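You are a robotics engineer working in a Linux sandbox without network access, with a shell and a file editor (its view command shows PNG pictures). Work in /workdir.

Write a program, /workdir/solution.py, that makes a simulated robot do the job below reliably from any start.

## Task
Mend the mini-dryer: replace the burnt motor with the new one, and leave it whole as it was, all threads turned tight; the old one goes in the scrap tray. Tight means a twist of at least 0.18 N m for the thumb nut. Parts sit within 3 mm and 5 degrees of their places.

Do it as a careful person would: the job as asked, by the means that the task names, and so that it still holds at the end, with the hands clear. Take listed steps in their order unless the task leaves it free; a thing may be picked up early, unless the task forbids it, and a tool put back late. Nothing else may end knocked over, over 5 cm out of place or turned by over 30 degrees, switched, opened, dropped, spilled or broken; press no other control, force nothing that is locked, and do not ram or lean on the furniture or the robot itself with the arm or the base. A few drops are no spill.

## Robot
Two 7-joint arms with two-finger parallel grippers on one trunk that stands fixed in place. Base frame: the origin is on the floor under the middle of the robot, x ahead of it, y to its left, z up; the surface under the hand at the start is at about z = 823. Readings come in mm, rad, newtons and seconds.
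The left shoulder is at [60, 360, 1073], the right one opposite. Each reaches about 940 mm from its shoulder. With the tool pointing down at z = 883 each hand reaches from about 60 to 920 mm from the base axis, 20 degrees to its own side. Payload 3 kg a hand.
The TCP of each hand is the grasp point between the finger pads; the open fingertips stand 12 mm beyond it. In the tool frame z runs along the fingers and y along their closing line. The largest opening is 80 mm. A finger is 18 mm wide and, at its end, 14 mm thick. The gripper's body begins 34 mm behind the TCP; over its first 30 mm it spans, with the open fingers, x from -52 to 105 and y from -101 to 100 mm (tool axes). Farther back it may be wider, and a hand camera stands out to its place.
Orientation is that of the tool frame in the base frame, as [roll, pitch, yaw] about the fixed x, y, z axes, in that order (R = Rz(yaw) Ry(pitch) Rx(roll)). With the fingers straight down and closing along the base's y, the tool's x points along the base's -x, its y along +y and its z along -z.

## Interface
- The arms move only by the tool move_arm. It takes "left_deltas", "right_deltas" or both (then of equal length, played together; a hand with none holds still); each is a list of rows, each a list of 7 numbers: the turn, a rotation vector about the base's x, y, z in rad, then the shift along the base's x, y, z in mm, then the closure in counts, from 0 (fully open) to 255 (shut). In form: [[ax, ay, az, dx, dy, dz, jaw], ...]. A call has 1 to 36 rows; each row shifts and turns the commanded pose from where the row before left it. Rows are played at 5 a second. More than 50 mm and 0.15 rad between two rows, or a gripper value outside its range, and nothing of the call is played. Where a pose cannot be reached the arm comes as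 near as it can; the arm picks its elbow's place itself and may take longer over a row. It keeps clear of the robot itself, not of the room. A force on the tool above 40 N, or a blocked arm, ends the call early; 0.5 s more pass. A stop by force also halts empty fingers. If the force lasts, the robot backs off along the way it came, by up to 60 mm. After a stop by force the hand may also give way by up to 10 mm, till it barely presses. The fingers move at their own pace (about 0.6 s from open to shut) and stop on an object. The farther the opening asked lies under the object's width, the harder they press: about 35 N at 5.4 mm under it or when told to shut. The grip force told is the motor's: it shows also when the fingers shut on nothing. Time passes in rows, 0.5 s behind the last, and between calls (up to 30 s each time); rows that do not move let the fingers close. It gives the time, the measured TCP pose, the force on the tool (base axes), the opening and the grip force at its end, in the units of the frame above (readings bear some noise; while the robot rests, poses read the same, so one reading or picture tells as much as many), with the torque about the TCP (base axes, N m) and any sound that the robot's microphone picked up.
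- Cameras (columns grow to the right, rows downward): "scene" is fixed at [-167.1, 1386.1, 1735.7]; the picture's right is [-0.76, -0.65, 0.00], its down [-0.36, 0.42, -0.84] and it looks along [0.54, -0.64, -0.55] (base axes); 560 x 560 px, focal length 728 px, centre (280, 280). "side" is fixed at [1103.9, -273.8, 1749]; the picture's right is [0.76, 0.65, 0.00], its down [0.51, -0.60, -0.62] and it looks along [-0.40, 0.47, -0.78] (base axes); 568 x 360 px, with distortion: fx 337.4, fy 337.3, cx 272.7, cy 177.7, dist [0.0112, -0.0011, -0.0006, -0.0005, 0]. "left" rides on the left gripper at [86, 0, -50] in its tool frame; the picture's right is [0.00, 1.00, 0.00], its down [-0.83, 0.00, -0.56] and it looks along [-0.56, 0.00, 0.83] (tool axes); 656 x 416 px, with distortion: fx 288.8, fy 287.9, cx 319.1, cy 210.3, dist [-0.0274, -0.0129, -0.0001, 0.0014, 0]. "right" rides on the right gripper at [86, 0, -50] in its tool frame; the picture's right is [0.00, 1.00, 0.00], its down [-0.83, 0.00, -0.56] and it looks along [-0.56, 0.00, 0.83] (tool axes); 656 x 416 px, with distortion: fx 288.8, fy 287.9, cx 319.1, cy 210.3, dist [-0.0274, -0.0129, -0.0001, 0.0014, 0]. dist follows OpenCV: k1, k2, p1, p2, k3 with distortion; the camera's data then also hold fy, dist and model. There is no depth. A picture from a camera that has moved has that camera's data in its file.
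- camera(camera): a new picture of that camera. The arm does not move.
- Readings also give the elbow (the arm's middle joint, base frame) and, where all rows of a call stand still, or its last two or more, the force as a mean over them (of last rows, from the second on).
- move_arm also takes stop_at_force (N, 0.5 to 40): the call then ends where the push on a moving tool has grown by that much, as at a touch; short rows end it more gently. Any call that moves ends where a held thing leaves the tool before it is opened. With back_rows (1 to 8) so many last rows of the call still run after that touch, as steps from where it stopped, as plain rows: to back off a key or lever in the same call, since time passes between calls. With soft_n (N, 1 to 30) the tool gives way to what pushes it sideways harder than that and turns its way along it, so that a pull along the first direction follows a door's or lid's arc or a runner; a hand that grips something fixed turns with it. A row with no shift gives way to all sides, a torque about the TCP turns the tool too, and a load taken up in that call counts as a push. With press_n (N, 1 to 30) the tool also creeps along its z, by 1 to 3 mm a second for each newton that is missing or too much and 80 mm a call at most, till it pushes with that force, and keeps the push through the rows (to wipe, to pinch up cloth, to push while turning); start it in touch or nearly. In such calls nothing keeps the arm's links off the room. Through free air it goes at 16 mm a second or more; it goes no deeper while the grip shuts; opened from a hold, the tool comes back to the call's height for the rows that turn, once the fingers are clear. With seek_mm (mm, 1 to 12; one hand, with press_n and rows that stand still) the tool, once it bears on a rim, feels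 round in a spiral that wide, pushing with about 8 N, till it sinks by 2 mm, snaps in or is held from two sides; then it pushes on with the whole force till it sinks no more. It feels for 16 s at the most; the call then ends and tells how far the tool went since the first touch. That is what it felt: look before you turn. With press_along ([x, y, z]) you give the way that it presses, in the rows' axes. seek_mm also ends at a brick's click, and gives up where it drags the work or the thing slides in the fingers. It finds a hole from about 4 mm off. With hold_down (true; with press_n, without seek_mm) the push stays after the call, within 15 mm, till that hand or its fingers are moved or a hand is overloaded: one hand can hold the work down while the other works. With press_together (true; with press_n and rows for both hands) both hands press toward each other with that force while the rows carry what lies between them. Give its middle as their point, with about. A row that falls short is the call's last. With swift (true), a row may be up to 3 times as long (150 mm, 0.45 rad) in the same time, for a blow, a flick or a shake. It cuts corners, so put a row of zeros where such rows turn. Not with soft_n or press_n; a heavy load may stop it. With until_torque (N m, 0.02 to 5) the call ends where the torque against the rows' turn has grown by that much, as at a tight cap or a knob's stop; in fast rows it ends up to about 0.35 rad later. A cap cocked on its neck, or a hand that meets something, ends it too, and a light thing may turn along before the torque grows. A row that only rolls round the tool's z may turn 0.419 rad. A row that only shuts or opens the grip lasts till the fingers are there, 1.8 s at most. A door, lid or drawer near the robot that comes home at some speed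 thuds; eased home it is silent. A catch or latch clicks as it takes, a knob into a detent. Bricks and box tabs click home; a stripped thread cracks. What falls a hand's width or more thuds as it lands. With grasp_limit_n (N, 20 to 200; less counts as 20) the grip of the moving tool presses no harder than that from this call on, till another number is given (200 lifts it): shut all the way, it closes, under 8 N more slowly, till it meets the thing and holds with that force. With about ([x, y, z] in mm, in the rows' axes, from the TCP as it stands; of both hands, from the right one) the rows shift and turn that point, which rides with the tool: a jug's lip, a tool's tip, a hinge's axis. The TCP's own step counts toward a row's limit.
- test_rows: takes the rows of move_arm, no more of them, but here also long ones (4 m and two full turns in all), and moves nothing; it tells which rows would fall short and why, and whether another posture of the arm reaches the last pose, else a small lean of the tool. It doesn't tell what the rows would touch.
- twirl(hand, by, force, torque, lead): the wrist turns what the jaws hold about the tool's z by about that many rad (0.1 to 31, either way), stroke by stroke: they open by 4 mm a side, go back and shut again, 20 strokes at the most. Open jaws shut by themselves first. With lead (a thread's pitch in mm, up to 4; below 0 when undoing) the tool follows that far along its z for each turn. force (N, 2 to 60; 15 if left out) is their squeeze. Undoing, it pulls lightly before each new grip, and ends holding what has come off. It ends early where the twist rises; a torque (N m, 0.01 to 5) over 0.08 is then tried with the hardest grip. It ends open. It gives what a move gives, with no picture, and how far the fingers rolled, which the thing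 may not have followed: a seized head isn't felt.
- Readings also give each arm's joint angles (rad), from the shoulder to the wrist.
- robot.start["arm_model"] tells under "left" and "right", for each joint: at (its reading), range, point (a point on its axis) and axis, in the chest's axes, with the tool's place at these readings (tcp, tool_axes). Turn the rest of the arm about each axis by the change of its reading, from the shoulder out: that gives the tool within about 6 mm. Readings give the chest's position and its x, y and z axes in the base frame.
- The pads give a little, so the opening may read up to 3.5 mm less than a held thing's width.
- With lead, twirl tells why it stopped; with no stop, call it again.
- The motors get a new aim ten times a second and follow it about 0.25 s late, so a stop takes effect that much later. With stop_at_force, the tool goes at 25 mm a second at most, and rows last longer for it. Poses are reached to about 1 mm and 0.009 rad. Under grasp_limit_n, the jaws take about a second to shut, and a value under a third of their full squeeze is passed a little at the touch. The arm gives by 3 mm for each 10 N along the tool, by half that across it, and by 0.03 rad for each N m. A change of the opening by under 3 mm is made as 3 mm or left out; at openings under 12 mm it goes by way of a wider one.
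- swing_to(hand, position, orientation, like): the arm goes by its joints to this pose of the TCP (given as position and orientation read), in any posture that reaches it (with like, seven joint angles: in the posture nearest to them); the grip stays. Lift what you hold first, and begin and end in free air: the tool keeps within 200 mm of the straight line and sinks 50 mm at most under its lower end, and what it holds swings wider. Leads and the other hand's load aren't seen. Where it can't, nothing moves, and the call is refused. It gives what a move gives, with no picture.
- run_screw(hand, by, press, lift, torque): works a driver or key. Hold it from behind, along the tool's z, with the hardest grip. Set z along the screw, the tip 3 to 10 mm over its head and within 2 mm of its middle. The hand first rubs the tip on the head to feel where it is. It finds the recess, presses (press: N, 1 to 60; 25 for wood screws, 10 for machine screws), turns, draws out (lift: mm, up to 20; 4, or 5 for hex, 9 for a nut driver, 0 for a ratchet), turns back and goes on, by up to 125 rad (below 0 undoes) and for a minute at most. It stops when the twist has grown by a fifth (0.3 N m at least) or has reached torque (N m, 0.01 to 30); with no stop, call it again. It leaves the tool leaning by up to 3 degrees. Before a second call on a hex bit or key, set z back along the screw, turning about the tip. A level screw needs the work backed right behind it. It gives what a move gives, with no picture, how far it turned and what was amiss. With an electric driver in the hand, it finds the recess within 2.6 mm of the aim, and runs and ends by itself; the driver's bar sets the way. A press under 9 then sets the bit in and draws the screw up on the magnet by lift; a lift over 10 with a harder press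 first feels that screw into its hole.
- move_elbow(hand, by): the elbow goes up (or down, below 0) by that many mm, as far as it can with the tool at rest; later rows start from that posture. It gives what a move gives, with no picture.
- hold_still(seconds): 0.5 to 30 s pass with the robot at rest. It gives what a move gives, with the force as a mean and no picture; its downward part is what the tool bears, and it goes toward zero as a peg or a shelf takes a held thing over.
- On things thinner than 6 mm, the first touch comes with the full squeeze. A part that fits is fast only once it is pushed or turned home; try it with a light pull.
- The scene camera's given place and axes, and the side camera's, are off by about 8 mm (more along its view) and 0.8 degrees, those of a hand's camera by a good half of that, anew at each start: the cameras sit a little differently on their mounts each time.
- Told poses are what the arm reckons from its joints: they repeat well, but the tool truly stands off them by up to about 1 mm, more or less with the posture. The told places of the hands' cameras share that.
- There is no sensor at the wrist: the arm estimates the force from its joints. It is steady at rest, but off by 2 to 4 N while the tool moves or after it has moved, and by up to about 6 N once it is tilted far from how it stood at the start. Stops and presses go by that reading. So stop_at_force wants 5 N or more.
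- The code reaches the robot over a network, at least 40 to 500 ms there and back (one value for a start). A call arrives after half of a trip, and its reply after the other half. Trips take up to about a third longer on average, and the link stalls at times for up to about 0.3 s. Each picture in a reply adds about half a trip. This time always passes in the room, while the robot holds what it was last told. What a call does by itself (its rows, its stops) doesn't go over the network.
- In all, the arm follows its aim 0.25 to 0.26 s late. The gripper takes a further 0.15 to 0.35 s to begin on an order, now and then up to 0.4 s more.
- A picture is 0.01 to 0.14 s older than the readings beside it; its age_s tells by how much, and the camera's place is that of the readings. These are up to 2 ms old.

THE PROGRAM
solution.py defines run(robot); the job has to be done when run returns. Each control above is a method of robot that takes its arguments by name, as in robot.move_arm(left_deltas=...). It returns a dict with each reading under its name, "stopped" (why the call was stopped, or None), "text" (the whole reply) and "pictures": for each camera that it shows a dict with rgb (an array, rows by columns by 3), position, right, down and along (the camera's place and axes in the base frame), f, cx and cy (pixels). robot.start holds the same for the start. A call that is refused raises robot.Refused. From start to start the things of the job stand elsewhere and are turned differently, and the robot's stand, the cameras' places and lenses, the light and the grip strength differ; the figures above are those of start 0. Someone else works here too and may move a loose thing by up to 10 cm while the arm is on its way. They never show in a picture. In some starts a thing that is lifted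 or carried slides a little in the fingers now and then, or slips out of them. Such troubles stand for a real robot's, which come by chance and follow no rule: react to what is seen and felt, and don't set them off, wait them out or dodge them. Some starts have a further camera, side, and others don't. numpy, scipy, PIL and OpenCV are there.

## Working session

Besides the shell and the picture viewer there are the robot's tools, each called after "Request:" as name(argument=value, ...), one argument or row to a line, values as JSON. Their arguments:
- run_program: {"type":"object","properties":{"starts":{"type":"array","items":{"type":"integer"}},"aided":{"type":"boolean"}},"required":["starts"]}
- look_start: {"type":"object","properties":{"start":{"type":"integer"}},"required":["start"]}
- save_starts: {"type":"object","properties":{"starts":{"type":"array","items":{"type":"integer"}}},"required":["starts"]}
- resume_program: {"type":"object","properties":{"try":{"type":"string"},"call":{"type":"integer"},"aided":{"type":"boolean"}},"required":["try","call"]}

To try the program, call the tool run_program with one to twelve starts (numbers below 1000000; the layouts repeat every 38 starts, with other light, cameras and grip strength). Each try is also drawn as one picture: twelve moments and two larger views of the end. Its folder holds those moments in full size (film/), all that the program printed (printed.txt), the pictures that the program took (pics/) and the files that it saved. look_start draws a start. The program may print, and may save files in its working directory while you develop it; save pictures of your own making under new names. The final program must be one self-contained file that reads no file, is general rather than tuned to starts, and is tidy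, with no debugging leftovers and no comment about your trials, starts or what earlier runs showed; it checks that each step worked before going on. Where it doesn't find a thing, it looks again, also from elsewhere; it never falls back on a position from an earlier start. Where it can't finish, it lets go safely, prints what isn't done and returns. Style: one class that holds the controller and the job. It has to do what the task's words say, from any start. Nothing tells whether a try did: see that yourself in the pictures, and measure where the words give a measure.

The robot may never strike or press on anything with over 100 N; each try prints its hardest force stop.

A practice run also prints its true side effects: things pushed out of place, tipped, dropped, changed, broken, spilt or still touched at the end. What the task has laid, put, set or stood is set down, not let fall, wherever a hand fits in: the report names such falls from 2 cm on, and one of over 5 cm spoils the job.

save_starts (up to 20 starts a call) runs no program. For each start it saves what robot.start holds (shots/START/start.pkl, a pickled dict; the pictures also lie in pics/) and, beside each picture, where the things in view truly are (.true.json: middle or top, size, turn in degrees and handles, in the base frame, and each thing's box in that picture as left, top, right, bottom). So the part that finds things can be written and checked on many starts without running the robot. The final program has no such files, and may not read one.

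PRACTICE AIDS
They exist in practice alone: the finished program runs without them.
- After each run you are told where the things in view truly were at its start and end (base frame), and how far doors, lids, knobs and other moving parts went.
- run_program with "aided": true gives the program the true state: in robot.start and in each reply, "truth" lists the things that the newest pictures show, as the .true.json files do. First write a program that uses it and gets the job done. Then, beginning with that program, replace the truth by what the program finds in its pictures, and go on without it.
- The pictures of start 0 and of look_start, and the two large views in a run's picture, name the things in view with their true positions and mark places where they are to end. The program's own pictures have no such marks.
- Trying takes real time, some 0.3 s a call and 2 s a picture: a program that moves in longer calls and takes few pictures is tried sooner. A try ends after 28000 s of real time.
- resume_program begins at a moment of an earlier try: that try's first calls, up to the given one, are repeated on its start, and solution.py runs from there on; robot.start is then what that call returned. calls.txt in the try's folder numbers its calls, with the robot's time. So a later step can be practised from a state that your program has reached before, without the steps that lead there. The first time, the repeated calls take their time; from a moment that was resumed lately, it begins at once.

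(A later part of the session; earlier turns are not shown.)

```bash
cd /workdir && cat dev/vision.py
```

```text
"""Replace the burnt motor of the mini-dryer.

The left hand undoes the two thumb nuts, lays them, the grille and the air filter on free bench, lifts the
burnt motor out and builds the dryer up again round the new one. The right hand takes the burnt motor on
to the scrap tray where the left one cannot reach it. Everything is found with the hand cameras, which are
first calibrated on the dots of the grille.

Lengths are in mm, angles in rad. A pose is a 4 x 4 matrix in the base frame; that of a part has its origin
in the middle of the part's foot and z along its axis.
"""
from collections import namedtuple
from functools import cache, partial
from itertools import product

import cv2
import numpy as np
from numpy.linalg import inv, norm
from scipy import ndimage, optimize, spatial, stats
from scipy.spatial.transform import Rotation

DEG = np.pi / 180
UP, LEVEL = np.array([0.0, 0.0, 1.0]), np.array([1.0, 1.0, 0.0])

# The dryer, the spare part's board and the scrap tray. Heights count from the bench.
MOTOR_SEAT, MOTOR_COLLAR, FILTER_SEAT, BOSS_TOP, GRILLE_SEAT = 35.0, 47.0, 85.0, 107.0, 105.0
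RIM_TOP, PLATE_TOP, NUT_ON_THREAD, STUD_TIP = 111.5, 117.0, 123.0, 129.7
STUD_OFFSET, THREAD_PITCH = 74.0, 1.0
NOZZLE = np.array([[reach * np.cos(16 * DEG), reach * np.sin(16 * DEG), 25] for reach in range(70, 141, 10)])
BOARD_TOP, TRAY_FLOOR, TRAY_RIM, TRAY_SIDE = 8.0, 4.0, 30.0, 140.0
DOT_RINGS = ((23.0, 14), (33.0, 20), (43.0, 26), (52.0, 32))
DOT_HEIGHT = PLATE_TOP - GRILLE_SEAT
DOTS = np.array([[radius * np.cos(angle), radius * np.sin(angle), DOT_HEIGHT]
                 for radius, count in DOT_RINGS for angle in np.arange(count) * 2 * np.pi / count])


def arc(radius, height, count, span=2 * np.pi):
    """Outline points (radius, height, angle from the camera's side, 0) on a level circle."""
    return [(radius, height, span * ((i + 0.5) / count - 0.5), 0) for i in range(count)]


def flanks(radius, low, high, count):
    """Outline points (radius, height, 0, side) on the two upright edges of a cylinder's silhouette."""
    return [(radius, height, 0, side) for height in np.linspace(low, high, count) for side in (-1, 1)]


# edges and colours: what a picture shows of it. solid: upright drums (x, y, radius, top); later ones cut into
# earlier ones. levels: the heights its foot may stand at, its seat first. grip: the TCP's height over its foot.
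# width, opening, squeeze: the jaws on it, before it, and their most force.
Part = namedtuple("Part", "name edges colours solid levels grip width opening squeeze",
                  defaults=((), (0,), 0, 0, 0, 200))
NUT_EDGES = arc(12.3, 19.1, 36) + arc(13.6, 3.8, 24, 2.4) + flanks(13.6, 6, 16, 5)
MOTOR_EDGES = (arc(13, 70, 24) + arc(11.2, 72, 12) + arc(26.3, 47.7, 28, 4.6) + arc(24.3, 50, 10, 3)
               + arc(13, 50, 8, 2.4) + arc(25.6, 0, 16, 2.4) + flanks(13, 54, 66, 3) + flanks(26.3, 5, 44, 9))
MOTOR_BOSS, MOTOR_WINDINGS = arc(6, 67, 6), arc(19.5, 48, 12, 4) + arc(26, 38, 6, 1.6)
NUTS = [Part(name, NUT_EDGES, {"yellow": arc(8, 19, 8) + arc(13.5, 9, 8, 2)}, [(0, 0, 14, 19)],
             (PLATE_TOP, NUT_ON_THREAD, 0), grip=15, width=27, opening=46)
        for name in ("first thumb nut", "second thumb nut")]
GRILLE = Part("intake grille", arc(59, 12, 64), {"grey": arc(20, 12, 6) + arc(38, 12, 10) + arc(54, 12, 14)},
              [(0, 0, 59, 12), (STUD_OFFSET, 0, 12, 12), (-STUD_OFFSET, 0, 12, 12), (0, 0, 15, 37)],
              (GRILLE_SEAT, 0), grip=28, width=30, opening=50)
FILTER = Part("air filter", arc(29, 22, 48) + arc(13.9, 22, 28) + arc(29, 0, 12, 2),
              {"amber": arc(18, 22, 10) + arc(25, 22, 14)}, [(0, 0, 29, 22)], (FILTER_SEAT, BOSS_TOP, 0),
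              grip=17, width=58, opening=68, squeeze=20)
OLD_MOTOR = Part("burnt motor", MOTOR_EDGES, {"grey": MOTOR_BOSS, "dark": MOTOR_WINDINGS},
                 [(0, 0, 27, 50), (0, 0, 13, 72)], (MOTOR_SEAT, MOTOR_COLLAR, TRAY_FLOOR, 0),
                 grip=65, width=26, opening=48)
NEW_MOTOR = OLD_MOTOR._replace(name="new motor", colours={"grey": MOTOR_BOSS, "copper": MOTOR_WINDINGS},
                               levels=(MOTOR_SEAT, MOTOR_COLLAR, BOARD_TOP, 0))
MOTOR_BODY_GRIP = {"grip": 42, "width": 53, "opening": 74}  # for a motor that lies on its side
PARTS = (*NUTS, GRILLE, FILTER, OLD_MOTOR, NEW_MOTOR)
HOUSING = Part("dryer", arc(59, RIM_TOP, 72) + arc(54.7, RIM_TOP, 96), {"purple": arc(57, RIM_TOP, 24, np.pi)},
               [(x, y, 17, 41) for x, y, _ in NOZZLE] + [(0, 0, 65, RIM_TOP), (0, 0, 55, MOTOR_COLLAR)]
               + [(side * STUD_OFFSET, 0, *drum) for side in (-1, 1) for drum in ((13, RIM_TOP), (7, STUD_TIP))],
               grip=125, opening=50)
STUD = Part("stud", arc(2, STUD_TIP, 16) + arc(3, STUD_TIP - 1.5, 16) + flanks(3, 118, 127, 8), {})


def radius_of(part):
    return max(radius for _, _, radius, _ in part.solid)


def height_of(part):
    return max(top for _, _, _, top in part.solid)


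def underside(part, feet, axes):
    """The z of the lowest point of a round part with its foot and axis so."""
    rise, spread = axes[..., 2], norm(axes[..., :2], axis=-1)
    return feet[..., 2] + np.min([np.minimum(top * rise, 0) - radius * spread for _, _, radius, top in part.solid], axis=0)


# ------------------------------------------------------------------------------------------------ poses

def upright(position, yaw=0.0):
    pose = np.eye(4)
    pose[:3, :3] = Rotation.from_euler("z", yaw).as_matrix()
    pose[:3, 3] = position
    return pose


def tool_pose(position, yaw, lean=0.0):
    """Fingers down, the camera looking toward yaw; lean tips the fingers that way too."""
    pose = upright(position)
    pose[:3, :3] = Rotation.from_euler("yz", [np.pi - lean, yaw]).as_matrix()
    return pose


def place_of(pose):
    return pose[:3, 3].copy()


def yaw_of(pose):
    return np.arctan2(-pose[0, 1], pose[1, 1])


def tilt_of(pose):
    return np.arccos(np.clip(pose[2, 2], -1, 1))


def lean_of(pose):
    return np.arcsin(pose[:3, 2] @ heading(yaw_of(pose)))


def heading(yaw):
    return np.array([np.cos(yaw), np.sin(yaw), 0.0])


def wrapped(angle, period=2 * np.pi):
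    return (angle + period / 2) % period - period / 2


def shifted(pose, shift, turn=(0, 0, 0)):
    """The pose shifted along the base's axes and turned, by a rotation vector, about its own origin."""
    moved = pose.copy()
    moved[:3, :3] = Rotation.from_rotvec(turn).as_matrix() @ pose[:3, :3]
    moved[:3, 3] += shift
    return moved


def at_height(pose, z):
    return shifted(pose, UP * (z - pose[2, 3]))


def transformed(pose, points):
    return np.asarray(points, float) @ pose[:3, :3].T + pose[:3, 3]


def square_grid(half, step):
    """Level offsets (n, n, 3) round a middle."""
    line = np.arange(-round(half / step), round(half / step) + 1) * float(step)
    return np.stack(np.meshgrid(line, line, [0.0], indexing="ij"), -1)[:, :, 0]


# --------------------------------------------------------------------------------------------- pictures

View = namedtuple("View", "pose lens distortion light edges colours")


def tones(rgb):
    """Log red over green, log green over blue and log brightness: the first two ignore exposure and shade."""
    red, green, blue = np.moveaxis(np.log(np.asarray(rgb, np.float32) + 4), -1, 0)
    return np.stack([red - green, green - blue, (red + green + blue) / 3], -1)


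def wood_tone(rgb):
    """The commonest brown of a picture of the bench. All colours are judged against it."""
    pixels = tones(cv2.blur(rgb, (5, 5)))[::4, ::4].reshape(-1, 3)
    pixels = pixels[(pixels[:, 0] > 0.13) & (pixels[:, 0] < 0.7) & (pixels[:, 1] > 0.36)]
    tone = np.median(pixels, axis=0)
    for _ in range(6):
        tone = pixels[norm(pixels[:, :2] - tone[:2], axis=1) < 0.12].mean(axis=0)
    return tone


def remounted(pose, mount):
    """A camera's told pose corrected by its mount error: a shift and a rotation vector in its own axes."""
    return pose @ shifted(np.eye(4), mount[:3], mount[3:])


def make_view(picture, mount, wood):
    rgb = np.ascontiguousarray(picture["rgb"], np.float32)
    pose = upright(picture["position"])
    pose[:3, :3] = np.transpose([picture["right"], picture["down"], picture["along"]])
    lens = np.array([[picture["f"], 0, picture["cx"]], [0, picture.get("fy", picture["f"]), picture["cy"]], [0, 0, 1]])
    features = tones(rgb + 8) * np.float32([1.2, 1.0, 1.5])
    across, down = (ndimage.gaussian_filter(features, (0.9, 0.9, 0), order=o) for o in ((0, 1, 0), (1, 0, 0)))
    edges = np.stack([(across * across).sum(2), (across * down).sum(2), (down * down).sum(2)], -1)
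    red, yellow, light = np.moveaxis(tones(cv2.GaussianBlur(rgb, (0, 0), 0.9)) - wood, -1, 0)
    grey = (np.abs(red + 0.28) < 0.16) & (np.abs(yellow + 0.48) < 0.18)
    colours = {
        "wood": (np.abs(red - 0.02) < 0.11) & (np.abs(yellow - 0.03) < 0.2) & (light > -1.0),
        "yellow": (yellow - 2 * red > 0.45) & (red < -0.04) & (red > -0.42),
        "amber": (np.abs(red - 0.02) < 0.13) & (yellow + 0.3 * light > 0.17),
        "purple": (np.abs(red - 0.15) < 0.33) & (yellow < -0.72),
        "red": (red > 0.25) & (np.abs(yellow + 0.5) < 0.2),
        "grey": grey,
        "dark": (red < -0.04) & (np.abs(yellow + 0.45) < 0.22) & (light < 0.1),
        "copper": ndimage.maximum_filter((red > 0.02) & (yellow > -0.35), 9) & ndimage.maximum_filter(red < -0.12, 9),
    }
    return View(remounted(pose, mount), lens, np.array(picture.get("dist", np.zeros(5)), float),
                features[..., 2] / 1.5, edges, colours)


def project(view, points):
    """Pixels of base-frame points; far outside the picture for those that the lens cannot see."""
    local = (np.asarray(points, float) - view.pose[:3, 3]) @ view.pose[:3, :3]
    depth = np.maximum(local[..., 2], 1e-3)
    x, y = local[..., 0] / depth, local[..., 1] / depth
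    k1, k2, p1, p2, k3 = view.distortion
    square = x * x + y * y
    gain = 1 + square * (k1 + square * (k2 + square * k3))
    bent = np.stack([x * gain + 2 * p1 * x * y + p2 * (square + 2 * x * x),
                     y * gain + 2 * p2 * x * y + p1 * (square + 2 * y * y)], -1)
    return np.where((square < 2.6)[..., None], bent * np.diag(view.lens)[:2] + view.lens[:2, 2], -100.0)


def unproject(view, pixels, z):
    """Where the rays of these pixels meet the level z."""
    flat = cv2.undistortPoints(np.array(pixels, float).reshape(-1, 1, 2), view.lens, view.distortion)[:, 0]
    rays = np.c_[flat, np.ones(len(flat))] @ view.pose[:3, :3].T
    return place_of(view.pose) + rays * ((z - view.pose[2, 3]) / rays[:, 2:])


def sample(image, pixels):
    """The image's values at any array of pixels, zero outside it."""
    flat = pixels.reshape(-1, 2).astype(np.float32)
    padded = np.resize(flat, (len(flat) // 256 + 1, 256, 2))
    values = cv2.remap(np.asarray(image, np.float32), padded, None, cv2.INTER_LINEAR)
    return values.reshape(-1, *image.shape[2:])[:len(flat)].reshape(pixels.shape[:-1] + image.shape[2:])


# ------------------------------------------------------------------------------------------ round parts

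SEEN, COLOURED = 0.25, 0.4  # the edge score and the colour score from which a part counts as seen


def surest(sightings):
    return max(sightings, key=lambda sighting: sighting[1], default=(None, 0.0))


def far_from(places, others):
    return np.all(norm(places[:, None] - np.reshape(others, (-1, 3)), axis=-1) > 22, axis=1)


def outline(view, model, places, axes):
    """Points and tangents (places, points, 3) of a round part's model as this camera faces it."""
    radius, height, angle, side = np.transpose(model)[..., None]
    axes = np.broadcast_to(axes, places.shape)[:, None]
    aside = np.cross(axes, place_of(view.pose) - places[:, None])
    distance = norm(aside, axis=-1, keepdims=True) + 1e-6
    aside, toward = aside / distance, np.cross(aside / distance, axes)
    angle = angle + side * np.arccos(np.minimum(radius / distance, 1))
    cos, sin = np.cos(angle), np.sin(angle)
    points = places[:, None] + height * axes + radius * (cos * toward + sin * aside)
    return points, np.where(side != 0, axes, cos * aside - sin * toward)


def edge_score(views, part, places, axes=UP):
    """For each place, how well the pictures' edges run along the part's outline: 0 by chance, 1 at best."""
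    total = 0
    for view in views:
        points, tangents = outline(view, part.edges, places, axes)
        pixels = project(view, points)
        along = project(view, points + 0.1 * tangents) - pixels
        u, v = np.moveaxis(along / (norm(along, axis=-1, keepdims=True) + 1e-9), -1, 0)
        uu, uv, vv = np.moveaxis(sample(view.edges, pixels), -1, 0)
        lengthwise = np.abs(uu * u * u + 2 * uv * u * v + vv * v * v)
        crosswise = np.abs(uu + vv - lengthwise)
        total = total + ((np.sqrt(crosswise) - np.sqrt(lengthwise)) / (np.sqrt(uu + vv) + 0.1)).mean(axis=1)
    return total / len(views)


def colour_score(views, part, places, axes=UP):
    """For each place, the share of its points that show the right colour, of the colour that fares worst."""
    shares = [np.mean([sample(view.colours[colour], project(view, outline(view, model, places, axes)[0])).mean(axis=1)
                       for view in views], axis=0) for colour, model in part.colours.items()]
    return np.min(shares + [np.ones(len(places))], axis=0)


def climb(score, count, step):
    """The offsets near zero at which the score is highest, and that score."""
    simplex = np.r_[np.zeros((1, count)), np.eye(count) * step]
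    best = optimize.minimize(lambda offsets: -score(offsets), simplex[0], method="Nelder-Mead",
                             options={"initial_simplex": simplex, "xatol": 0.02, "fatol": 1e-4})
    return best.x, -best.fun


def find_round(views, part, guess, spread, avoid=()):
    """Pose and edge score of a round part that lies like the guess, but aside; None, 0 without its colours."""
    step, axis = 1.5 if spread > 20 else 0.6, guess[:3, 2]
    places = place_of(guess) + square_grid(spread, step).reshape(-1, 3)
    places = places[far_from(places, avoid)]
    colour = colour_score(views, part, places, axis)
    likely = np.argsort(-colour)[:6000]
    likely = likely[colour[likely] > COLOURED]
    if not len(likely):
        return None, 0.0
    start = places[likely[np.argmax(edge_score(views, part, places[likely], axis) + 0.1 * colour[likely])]]
    shift, score = climb(lambda xy: edge_score(views, part, (start + [*xy, 0])[None], axis)[0], 2, step / 2)
    place = start + [*shift, 0]
    return (shifted(guess, place - place_of(guess)), score) if far_from(place[None], avoid)[0] else (None, 0.0)


def find_tumbled(views, part, ground, avoid=()):
    """Pose and edge score of a round part that lies any way over these places of the bench; None, 0 without its colours.

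    A swarm of guesses (middle, axis) climbs the score at random, and its worse half is dropped again and again.
    """
    def feet(swarm):
        return swarm[:, :3] - swarm[:, 3:] * height_of(part) / 2, swarm[:, 3:]

    def scattered(swarm, reach):
        swarm = swarm + rng.normal(size=swarm.shape) * reach * np.repeat([1, 1.5 / radius_of(part)], 3)
        return np.c_[swarm[:, :3], swarm[:, 3:] / norm(swarm[:, 3:], axis=1, keepdims=True)]

    def merit(swarm):
        sunk = (bench - 1 - underside(part, *feet(swarm))).clip(0)
        return edge_score(views, part, *feet(swarm)) + 0.3 * colour_score(views, part, *feet(swarm)) - 0.03 * sunk

    rng, bench = np.random.default_rng(0), ground[0, 2]
    swarm = scattered(rng.choice(np.c_[ground, 0 * ground], 150000), 2)
    swarm[:, 2] += bench + STUD_TIP * rng.uniform(-1, 1, len(swarm)).clip(0) - underside(part, *feet(swarm))
    swarm = swarm[far_from(feet(swarm)[0], avoid)]
    colours = np.concatenate([colour_score(views, part, *feet(some)) for some in np.array_split(swarm, 20)])
    swarm = swarm[np.argsort(-colours)[:6000]]
    merits = merit(swarm)
    for stage in range(7):
        for _ in range(round(4 * 1.7 ** stage)):
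            trials = scattered(swarm, 5 * 0.7 ** stage * rng.uniform(0.1, 1, (len(swarm), 1)))
            gains = merit(trials)
            swarm, merits = np.where((gains > merits)[:, None], trials, swarm), np.maximum(gains, merits)
        better = np.argsort(-merits)[:len(swarm) // 2]
        swarm, merits = swarm[better], merits[better]
    foot, axis = feet(swarm[:1])
    if colour_score(views, part, foot, axis)[0] < COLOURED or not far_from(foot, avoid)[0]:
        return None, 0.0
    tip = Rotation.align_vectors(axis, [UP])[0].as_rotvec()
    return shifted(upright(foot[0]), 0, tip), edge_score(views, part, foot, axis)[0]


def find_held(view, part, tool, in_hand):
    """A held round part's pose in the tool's frame, allowing for a slide down the pads, and its edge score."""
    def slid(down, degrees):
        return shifted(np.eye(4), down * UP, [0, degrees * DEG, 0]) @ in_hand

    def score(slide):
        pose = tool @ slid(*slide)
        return edge_score([view], part, place_of(pose)[None], pose[:3, 2])[0] - 0.02 * min(abs(slide[1]), 3)

    start = max((np.array([down, degrees]) for down in np.arange(-3, 14, 0.5) for degrees in range(-14, 15, 2)), key=score)
    change, best = climb(lambda offsets: score(start + offsets), 2, 0.3)
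    return slid(*(start + change)), best


def find_studs(views, housing, spread):
    """The housing's pose, turned by up to spread and refined to fit rim and studs, and the studs' edge score."""
    def studs(centre, yaws):
        arms = STUD_OFFSET * np.array([heading(yaw) for yaw in yaws])
        return (edge_score(views, STUD, centre + arms) + edge_score(views, STUD, centre - arms)) / 2

    def whole(offsets):
        centre = place_of(housing) + [*offsets[:2], 0]
        return studs(centre, [yaw + offsets[2] / STUD_OFFSET])[0] + edge_score(views, HOUSING, centre[None])[0]

    turns = yaw_of(housing) + np.arange(-spread, spread, 0.25 * DEG)
    yaw = turns[np.argmax(studs(place_of(housing), turns))]
    best, _ = climb(whole, 3, 0.3)
    pose = upright(place_of(housing) + [*best[:2], 0], yaw + best[2] / STUD_OFFSET)
    return pose, studs(place_of(pose), [yaw_of(pose)])[0]


def nozzle_first(views, housing):
    """The housing's pose, turned end for end if the views show its nozzle on the other side."""
    def shown(pose):
        pixels = [project(view, transformed(pose, NOZZLE[3:])) for view in views]
        return np.mean([sample(view.colours["grey"], seen) - sample(view.colours["wood"], seen)
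                        for view, seen in zip(views, pixels)])

    return max(housing, shifted(housing, 0, np.pi * UP), key=shown)


# ----------------------------------------------------------------------------------------------- grille

def bright_spots(view, pose, half):
    """Dot-sized bright spots in the plane of the plate of a grille at this pose, in that grille's x and y."""
    step = 0.5
    grid = square_grid(half, step) + UP * DOT_HEIGHT
    plate = sample(view.light, project(view, transformed(pose, grid)))
    spots = ndimage.gaussian_filter(plate, 1.5 / step) - ndimage.gaussian_filter(plate, 3 / step)
    peaks = (spots == ndimage.maximum_filter(spots, 11)) & (spots > 0.035) & (ndimage.minimum_filter(plate, 25) > 0)
    i, j = np.array(np.nonzero(peaks[1:-1, 1:-1])) + 1

    def vertex(before, after):
        return 0.5 * (before - after) / (before + after - 2 * spots[i, j] - 1e-9)

    return grid[i, j, :2] + step * np.c_[vertex(spots[i - 1, j], spots[i + 1, j]), vertex(spots[i, j - 1], spots[i, j + 1])]


def match_dots(view, guess, spread, scales=(1.0,)):
    """The grille's dots that the view shows near the guessed pose, as (model points, pixels), or None."""
    spots = bright_spots(view, guess, spread + 62)
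    if len(spots) < 14:
        return None
    tree = spatial.cKDTree(spots)
    centres = square_grid(spread, 1.5)[..., :2].reshape(-1, 2)
    radii = spatial.distance.cdist(centres, spots)
    profile = np.arange(0, 60, 0.25)
    votes = np.r_[sum(np.exp(-(profile - radius) ** 2 / 3) for radius, _ in DOT_RINGS) - 0.3, 0]
    turned = (DOTS[:, 0] + 1j * DOTS[:, 1]) * np.exp(1j * np.arange(-90, 90) * DEG)[:, None]
    best_fit, expected = 0, None
    for scale in scales:
        ring_votes = votes[np.minimum(radii * (4 / scale), len(profile)).astype(int)].sum(axis=1)
        for centre in centres[np.argsort(-ring_votes)[:6]]:
            trials = centre + scale * np.stack([turned.real, turned.imag], -1)
            fit = np.exp(-tree.query(trials)[0] ** 2 / 4).sum(axis=1)
            if fit.max() > best_fit:
                best_fit, expected = fit.max(), trials[fit.argmax()]
    if expected is None:
        return None
    for tolerance in (2.5, 1.5, 0.7):
        distance, nearest = tree.query(expected)
        matched = distance < tolerance
        mapping = cv2.findHomography(DOTS[matched, :2], spots[nearest[matched]])[0] if matched.sum() >= 14 else None
        if mapping is None:
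            return None
        expected = cv2.perspectiveTransform(DOTS[None, :, :2], mapping)[0]
    seen = np.c_[spots[nearest[matched]], DOTS[matched, 2]]
    return DOTS[matched], project(view, transformed(guess, seen))


def find_grille(view, guess, spread, scales=(1.0,)):
    """The grille's pose from its dots, turned by less than a quarter turn from the guess, or None."""
    dots = match_dots(view, guess, spread, scales)
    if dots is None:
        return None

    def misses(change):
        pose = shifted(guess, change[:3], change[3:])
        return (project(view, transformed(pose, dots[0])) - dots[1]).ravel()

    level = optimize.least_squares(lambda q: misses(np.r_[q[:3], 0, 0, q[3]]), np.zeros(4), x_scale="jac").x
    level = np.r_[level[:3], 0, 0, level[3]]
    free = optimize.least_squares(misses, level, x_scale="jac").x
    change = free if norm(free[3:5]) > 1.2 * DEG else level
    return shifted(guess, change[:3], change[3:]) if np.median(np.abs(misses(change))) < 0.5 else None


def fit_mount(sightings, grille):
    """A camera's mount error and the level grille's pose, from (view, dots) taken from several sides."""
    mount_spread = np.array([5.0] * 3 + [0.5 * DEG] * 3)
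    arm_spread = np.array([0.3] * 3 + [0.001] * 3)

    def misses(values):
        pose = shifted(grille, values[6:9], UP * values[9])
        parts = [values[:6] / mount_spread]
        for (view, (points, pixels)), arm_error in zip(sightings, values[10:].reshape(-1, 6)):
            true_view = view._replace(pose=remounted(view.pose, values[:6] + arm_error))
            parts += [(project(true_view, transformed(pose, points)) - pixels).ravel() / 0.3, arm_error / arm_spread]
        return np.concatenate(parts)

    best = optimize.least_squares(misses, np.zeros(10 + 6 * len(sightings)), loss="soft_l1", x_scale="jac").x
    return best[:6], shifted(grille, best[6:9], UP * best[9])


def nut_pairs(view, bench):
    """Rough grille poses: midway between two yellow blobs that lie like the dryer's nuts."""
    _, _, sizes, centres = cv2.connectedComponentsWithStats(view.colours["yellow"].astype(np.uint8))
    blobs = centres[1:][sizes[1:, cv2.CC_STAT_AREA] > 60]
    nuts = unproject(view, blobs, bench + PLATE_TOP + 10) if len(blobs) else []
    return [at_height(upright((a + b) / 2, np.arctan2(*(a - b)[1::-1])), bench + GRILLE_SEAT)
            for i, a in enumerate(nuts) for b in nuts[:i] if abs(norm(a - b) - 2 * STUD_OFFSET) < 20]


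# --------------------------------------------------------------------------------------- bench and tray

MAP_STEP = 4.0
MAP_CELLS = np.stack(np.meshgrid(np.arange(300, 1150, MAP_STEP), np.arange(-700, 900, MAP_STEP), [0.0],
                                 indexing="ij"), -1)[:, :, 0]
MAP_LEVELS = np.array([0.0, 20, 32, 50, 70, 95, 125, 165, 270])


def seen_as(view, colours, z):
    """The map's cells at the level z behind which the view shows one of these colours, the fingers aside."""
    mask = np.any([view.colours[colour] for colour in colours], axis=0)
    return sample(mask[:int(0.75 * len(mask))], project(view, MAP_CELLS + UP * z)) > 0.5


def blobs_on_map(mask):
    """The cells (n, 2) of each patch of a map, the largest first."""
    labels, _ = ndimage.label(mask)
    sizes = np.bincount(labels.ravel())[1:]
    return [MAP_CELLS[labels == label + 1, :2] for label in np.argsort(-sizes)[:4]]


def purple_things(view, bench):
    """Places on the bench where something purple of about the dryer's size stands."""
    patches = blobs_on_map(ndimage.binary_opening(seen_as(view, ["purple"], bench + 80)))
    return [np.r_[cells.mean(axis=0), bench] for cells in patches if len(cells) * MAP_STEP ** 2 > 600]


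def find_tray(view, bench):
    """The pose of the floor of the red, square scrap tray, or None."""
    for cells in blobs_on_map(ndimage.binary_opening(seen_as(view, ["red"], bench + TRAY_RIM / 2), np.ones((2, 2)))):
        centre, sides, angle = cv2.minAreaRect(cells.astype(np.float32))
        if np.abs(np.array(sides) - TRAY_SIDE - 10).max() < 22 and len(cells) * MAP_STEP ** 2 > TRAY_SIDE ** 2 / 2:
            return upright([*centre, bench + TRAY_FLOOR], angle * DEG)
    return None


def map_bench(views, bench):
    """For each cell, how high things may stand on it and how far it lies behind the bench's front edge; or None.

    A level is clear where some camera saw bare bench through it. The edge is taken only from cameras that stood
    behind it, since the bench's front has the colour of its top.
    """
    def cleared(colours, level):
        seen = np.any([seen_as(view, colours, bench + level) for view in views], axis=0)
        return ndimage.binary_closing(ndimage.binary_opening(seen), iterations=2)

    x, y = MAP_CELLS[..., 0], MAP_CELLS[..., 1]
    wood = cleared(["wood"], 0)
    labels, _ = ndimage.label(ndimage.binary_opening(wood, iterations=3))
    top = (labels > 0) & (np.bincount(labels.ravel())[labels] * MAP_STEP ** 2 > 20000)
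    top &= np.any([seen_as(view, ["wood"], bench) & (x < view.pose[0, 3] + 15) for view in views], axis=0)
    columns = top.any(axis=0) & (np.abs(y[0]) < 600)
    if columns.sum() < 50:
        return None
    slope, front = stats.siegelslopes(x[top.argmax(axis=0), 0][columns], y[0, columns])
    depth = x - front - slope * y
    clear = [cleared(["wood", "red"] if level > TRAY_RIM else ["wood"], level) for level in MAP_LEVELS[:-1]]
    heights = MAP_LEVELS[np.argmax(clear + [np.ones_like(wood)], axis=0)] * (depth > 12)
    return ndimage.maximum_filter(heights, 3), depth


def disc(centre, radius):
    return norm(MAP_CELLS[..., :2] - centre[:2], axis=-1) < radius


def relief_of(part, pose, bench):
    """The map of how high a part at this pose stands over the bench."""
    relief = np.zeros(MAP_CELLS.shape[:2])
    for x, y, radius, top in part.solid:
        relief[disc(transformed(pose, [x, y, 0]), radius)] = round(pose[2, 3] + top - bench)
    return relief


def margin_map(free):
    """For each cell, how far it lies inside the free area; negative outside."""
    return (ndimage.distance_transform_edt(free) - ndimage.distance_transform_edt(~free)) * MAP_STEP


def cell_of(points):
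    index = np.round((np.asarray(points)[..., :2] - MAP_CELLS[0, 0, :2]) / MAP_STEP).astype(int)
    index = np.clip(index, 0, np.array(MAP_CELLS.shape[:2]) - 1)
    return index[..., 0], index[..., 1]
```

```bash
cd /workdir && cat dev/hook.py dev/lg.sh build.sh; grep -n "twirl" runs/019_start77/log.txt | cut -c1-420
```

```text
# ---- dev hook
import time as _time, traceback as _tb, pickle as _pk
def _f(v):
    if isinstance(v,Part): return v.name
    if isinstance(v,View): return 'v'
    if isinstance(v,Grip): return f"Grip({v.rating:.0f},{v.hand},{v.yaw/DEG:.0f},{v.lean/DEG:.0f})"
    if isinstance(v,np.ndarray):
        if v.shape==(4,4): return f"<{v[0,3]:.1f} {v[1,3]:.1f} {v[2,3]:.1f} y{yaw_of(v)/DEG:.1f} t{min(tilt_of(v),np.pi-tilt_of(v))/DEG:.1f}>"
        return str(np.round(v,2).tolist()) if v.size<7 else '..'
    if isinstance(v,(list,tuple)): return '('+','.join(_f(x) for x in v)+')' if len(v)<5 else f'[{len(v)}]'
    if isinstance(v,(float,np.floating)): return f'{v:.2f}'
    return str(v)
class _Rec:
    def __init__(s,r): s.r=r; s.n=0; s.start=r.start; s.Refused=r.Refused; s.truth=r.start.get('truth'); s.t=0; s.log=open('log.txt','w'); s.seen={}
    def w(s,m): s.log.write(f'{s.n} {s.t:.0f}s {m}\n'); s.log.flush()
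    def __getattr__(s,k):
        def f(**a):
            r=getattr(s.r,k)(**a); s.n+=1; s.t=r.get('clock',s.t)
            if k=='twirl' and 'tw' not in s.seen: s.seen['tw']=1; s.w(str([x for x in r if not x.startswith(('left_','right_'))]))
            if k!='camera':
                h=a.get('hand') or ('right' if 'right_deltas' in a else 'left')
                ex=' | '.join(l for l in r['text'].split('\n') if not l.startswith(('left_','right_','clock','chest')) and 'joints allow' not in l and 'swung' not in l and 'mean' not in l)
                ex=ex.replace("the force on the tool changed by as much as was asked; the commanded pose now lies on the row's line, as far along as the tool got",'F')
                if k!='hold_still' and (ex or (len(a)>1 and k!='swing_to')): s.w(f"  . {k} {h[0]} p{r[h+'_position']} F{r[h+'_wrist_force']} M{r[h+'_moment']} gap {r[h+'_finger_gap']} {r[h+'_finger_force']} q{[round(q,1) for q in r[h+'_joint angles']]} {ex[:260]}")
            elif r.get('truth'):
                o=[]
                for t in r['truth']:
                    if 'centre' in t and any(k in t['name'] for k in('nut','housing','grille','motor','filter','tray')):
                        e=(t['name'][-6:],[int(v) for v in t['centre']],int(t['yaw']),t.get('tilt'))
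                        if str(e) not in s.seen: s.seen[str(e)]=1; o.append(e)
                if o: s.w(f'  T {o}')
            return r
        return f
def run(robot):
    rec=_Rec(robot); t0=_time.time()
    def wrap(name,fn,skip,pre=False):
        def g(*a,**k):
            if pre:
                rec.w(f"== {name}({','.join(_f(x) for x in a[skip:])}) real {_time.time()-t0:.0f}")
                _pk.dump({k:v for k,v in job.__dict__.items() if k not in('robot','state','room','relief')},open(f'job{rec.n}.pkl','wb'))
            try: r=fn(*a,**k)
            except Setback as e:
                if not getattr(e,'told',0): e.told=1; rec.w(f'!! {name}: {e}')
                raise
            if not pre and not(name=='find_tray' and r is None): rec.w(f"{name}({','.join(_f(x) for x in a[skip:])}) -> {_f(r)}")
            return r
        return g
    for n in 'find_dryer survey lay_out take_off fetch search scrap_motor put_on put_dryer_back check_dryer move_dryer'.split(): setattr(DryerRepair,n,wrap(n,getattr(DryerRepair,n),1,True))
    for n in 'calibrate find note scrapping setting_grip find_seat set_down twirl held_pose'.split(): setattr(DryerRepair,n,wrap(n,getattr(DryerRepair,n),1))
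    for n in 'find_round find_tumbled find_grille find_studs find_held find_tray'.split(): globals()[n]=wrap(n,globals()[n],1)
    job=DryerRepair(rec)
    try: job.run()
    except Exception: print(_tb.format_exc()[-900:])
    print(f'calls {rec.n} robot {rec.t:.0f}s real {_time.time()-t0:.0f}s')
#!/bin/bash
# lg.sh run from to : condensed log between call numbers
awk -v a=$2 -v b=$3 '$1>=a && $1<=b' /workdir/runs/$1/log.txt | grep -v '(None,0.00)\|held_pose\|find_grille.*None' | awk '!/  \. / || /stopped/' | sed 's/ M\[[^]]*\]//; s/ -> None//; s/the commanded pose.*//; s/ real [0-9]*//; s/ [0-9]*s / /' | uniq | cut -c1-${4:-190}
#!/bin/bash
# ./build.sh -> final ; ./build.sh dev -> with logging hook
cd /workdir; cat dev/vision.py dev/job.py > solution.py
[ "$1" = dev ] && cat dev/hook.py >> solution.py
python3 -c "import solution" && wc -l solution.py
35:136 331s   . twirl l p[728.8, 239.0, 946.1] F[2.3, -1.6, -0.4] M[-0.01, 0.15, -0.07] gap 41.6 0.0 q[0.5, 0.6, -0.4, 1.6, 0.3, 1.0, 2.0] fingers rolled: -17.977 | strokes: 6
36:137 394s   . twirl l p[729.1, 239.6, 947.5] F[-1.5, 1.0, 1.5] M[-0.07, -0.14, -0.1] gap 41.6 0.1 q[0.5, 0.5, -0.3, 1.7, 0.2, 1.0, 2.1] fingers rolled: -12.566 | strokes: 5
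37:138 441s   . twirl l p[729.4, 239.7, 953.0] F[-1.7, 0.4, 0.2] M[-0.05, -0.03, -0.1] gap 26.5 16.7 q[0.4, 0.5, -0.3, 1.6, 0.1, 1.0, 1.8] fingers rolled: -9.076 | strokes: 4 | stopped: it has come off its thread and is still held
38:138 441s twirl(-52.70) -> (it has come off its thread and is still held,39.62)
57:159 563s   . twirl l p[755.1, 94.0, 946.4] F[1.3, -1.2, 1.4] M[0.05, 0.09, -0.01] gap 41.8 0.0 q[0.6, 0.8, -0.4, 1.3, 0.3, 1.2, 1.9] fingers rolled: -14.504 | strokes: 6
58:160 626s   . twirl l p[755.1, 92.8, 947.8] F[-0.6, 0.7, 0.3] M[-0.2, -0.02, 0.01] gap 41.6 0.1 q[0.5, 0.8, -0.2, 1.3, 0.2, 1.1, 1.8] fingers rolled: -12.392 | strokes: 5
59:161 687s   . twirl l p[755.0, 93.0, 954.9] F[-1.0, 0.2, -0.1] M[-0.02, -0.03, 0.05] gap 26.5 16.8 q[0.5, 0.7, -0.2, 1.3, 0.2, 1.1, 1.8] fingers rolled: -12.566 | strokes: 5 | stopped: it has come off its thread and is still held
60:161 687s twirl(-52.70) -> (it has come off its thread and is still held,39.46)
308:431 1503s   . twirl l p[728.9, 238.8, 947.2] F[1.2, -0.1, 1.6] M[0.02, 0.06, -0.17] gap 41.8 0.1 q[-0.2, 0.6, 0.5, 1.7, -0.3, 1.0, -3.1] fingers rolled: 16.581 | strokes: 6
309:432 1567s   . twirl l p[729.5, 239.1, 944.3] F[0.6, 1.0, 1.5] M[-0.2, 0.03, 0.15] gap 41.6 0.0 q[-0.4, 0.6, 0.6, 1.6, -0.4, 1.0, -3.4] fingers rolled: 16.057 | strokes: 6
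310:433 1613s   . twirl l p[729.3, 238.9, 944.2] F[-0.1, 0.6, 0.3] M[-0.08, -0.1, -0.16] gap 41.0 0.0 q[-0.1, 0.6, 0.3, 1.7, -0.2, 1.0, -1.6] fingers rolled: 4.974 | strokes: 5 | stopped: the twist at the wrist rose to the torque asked for
311:433 1613s twirl(45.70) -> (the twist at the wrist rose to the torque asked for,37.61)
335:458 1744s   . twirl l p[754.7, 92.7, 946.5] F[-1.5, 0.3, 0.4] M[-0.13, -0.09, 0.09] gap 41.4 0.0 q[-0.1, 0.8, 0.6, 1.3, -0.5, 1.2, -3.3] fingers rolled: 20.944 | strokes: 7
336:459 1808s   . twirl l p[753.6, 93.0, 943.6] F[0.3, -0.6, 1.2] M[0.0, -0.02, -0.21] gap 41.4 0.0 q[-0.1, 0.8, 0.6, 1.3, -0.5, 1.2, -3.3] fingers rolled: 15.708 | strokes: 6
337:460 1863s   . twirl l p[752.7, 92.6, 945.9] F[-0.5, 0.6, 2.4] M[-0.14, -0.18, 0.02] gap 0.0 24.7 q[0.1, 0.8, 0.4, 1.3, -0.3, 1.1, -2.1] fingers rolled: 6.562 | strokes: 5 | stopped: the grip shut on nothing
338:460 1863s twirl(45.70) -> (the grip shut on nothing,43.21)
364:501 2024s   . twirl l p[730.8, 83.4, 946.8] F[-1.6, 0.0, 1.0] M[0.04, -0.23, -0.06] gap 42.7 0.1 q[0.7, 0.7, -0.4, 1.4, 0.3, 1.1, 1.9] fingers rolled: -15.289 | strokes: 6
365:502 2087s   . twirl l p[731.1, 81.3, 948.8] F[-0.8, -0.8, 1.4] M[0.1, -0.19, -0.1] gap 41.6 0.0 q[0.6, 0.7, -0.2, 1.4, 0.2, 1.1, 1.8] fingers rolled: -12.392 | strokes: 5
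366:503 2148s   . twirl l p[729.9, 79.2, 954.8] F[-1.6, 0.5, 0.3] M[-0.02, -0.39, -0.15] gap 26.6 17.1 q[0.5, 0.7, -0.2, 1.4, 0.1, 1.1, 1.8] fingers rolled: -12.566 | strokes: 5 | stopped: it has come off its thread and is still held
367:503 2148s twirl(-52.70) -> (it has come off its thread and is still held,40.25)
380:513 2235s   . twirl l p[732.0, 77.1, 947.1] F[-1.0, 0.8, -0.2] M[-0.13, -0.26, 0.08] gap 41.8 0.1 q[-0.1, 0.8, 0.7, 1.4, -0.5, 1.1, -3.4] fingers rolled: 21.118 | strokes: 7
381:514 2301s   . twirl l p[729.8, 76.9, 944.6] F[-1.1, 0.2, 1.1] M[0.09, -0.2, -0.03] gap 41.6 0.1 q[-0.1, 0.8, 0.7, 1.4, -0.5, 1.1, -3.5] fingers rolled: 15.708 | strokes: 6
382:515 2332s   . twirl l p[728.8, 74.7, 945.8] F[0.0, -0.3, 1.2] M[-0.08, -0.16, 0.02] gap 0.0 32.3 q[0.0, 0.7, 0.5, 1.4, -0.4, 1.1, -2.4] fingers rolled: 2.356 | strokes: 2 | stopped: the grip shut on nothing
383:515 2332s twirl(45.70) -> (the grip shut on nothing,39.18)
409:556 2508s   . twirl l p[705.4, 71.5, 946.0] F[1.2, 0.3, 2.0] M[-0.07, 0.0, 0.03] gap 42.7 0.0 q[0.7, 0.6, -0.3, 1.5, 0.2, 1.1, 1.9] fingers rolled: -17.82 | strokes: 7
410:557 2571s   . twirl l p[705.1, 71.3, 947.8] F[0.2, -0.5, 1.3] M[0.09, 0.06, -0.1] gap 42.7 0.1 q[0.6, 0.6, -0.2, 1.5, 0.1, 1.0, 1.8] fingers rolled: -12.392 | strokes: 5
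411:558 2617s   . twirl l p[704.9, 71.3, 953.7] F[-0.6, -0.3, -0.7] M[0.01, -0.12, -0.15] gap 27.5 20.7 q[0.6, 0.6, -0.2, 1.5, 0.1, 1.0, 1.8] fingers rolled: -9.425 | strokes: 4 | stopped: it has come off its thread and is still held
412:558 2617s twirl(-52.70) -> (it has come off its thread and is still held,39.64)
425:568 2703s   . twirl l p[704.5, 71.3, 945.3] F[-0.7, -0.3, 1.2] M[-0.08, -0.1, -0.03] gap 42.7 0.0 q[-0.1, 0.7, 0.7, 1.5, -0.5, 1.1, -3.4] fingers rolled: 21.118 | strokes: 7
426:569 2768s   . twirl l p[704.0, 71.5, 944.0] F[-1.1, -0.9, 0.7] M[-0.04, 0.04, -0.16] gap 42.7 0.0 q[-0.1, 0.7, 0.7, 1.5, -0.5, 1.1, -3.4] fingers rolled: 15.708 | strokes: 6
427:570 2794s   . twirl l p[704.1, 70.7, 943.9] F[0.3, 0.6, 0.7] M[0.04, -0.04, 0.06] gap 43.2 0.1 q[0.2, 0.6, 0.3, 1.5, -0.3, 1.0, -1.3] fingers rolled: 1.065 | strokes: 3 | stopped: the twist at the wrist rose to the torque asked for
428:570 2794s twirl(45.70) -> (the twist at the wrist rose to the torque asked for,37.89)
```

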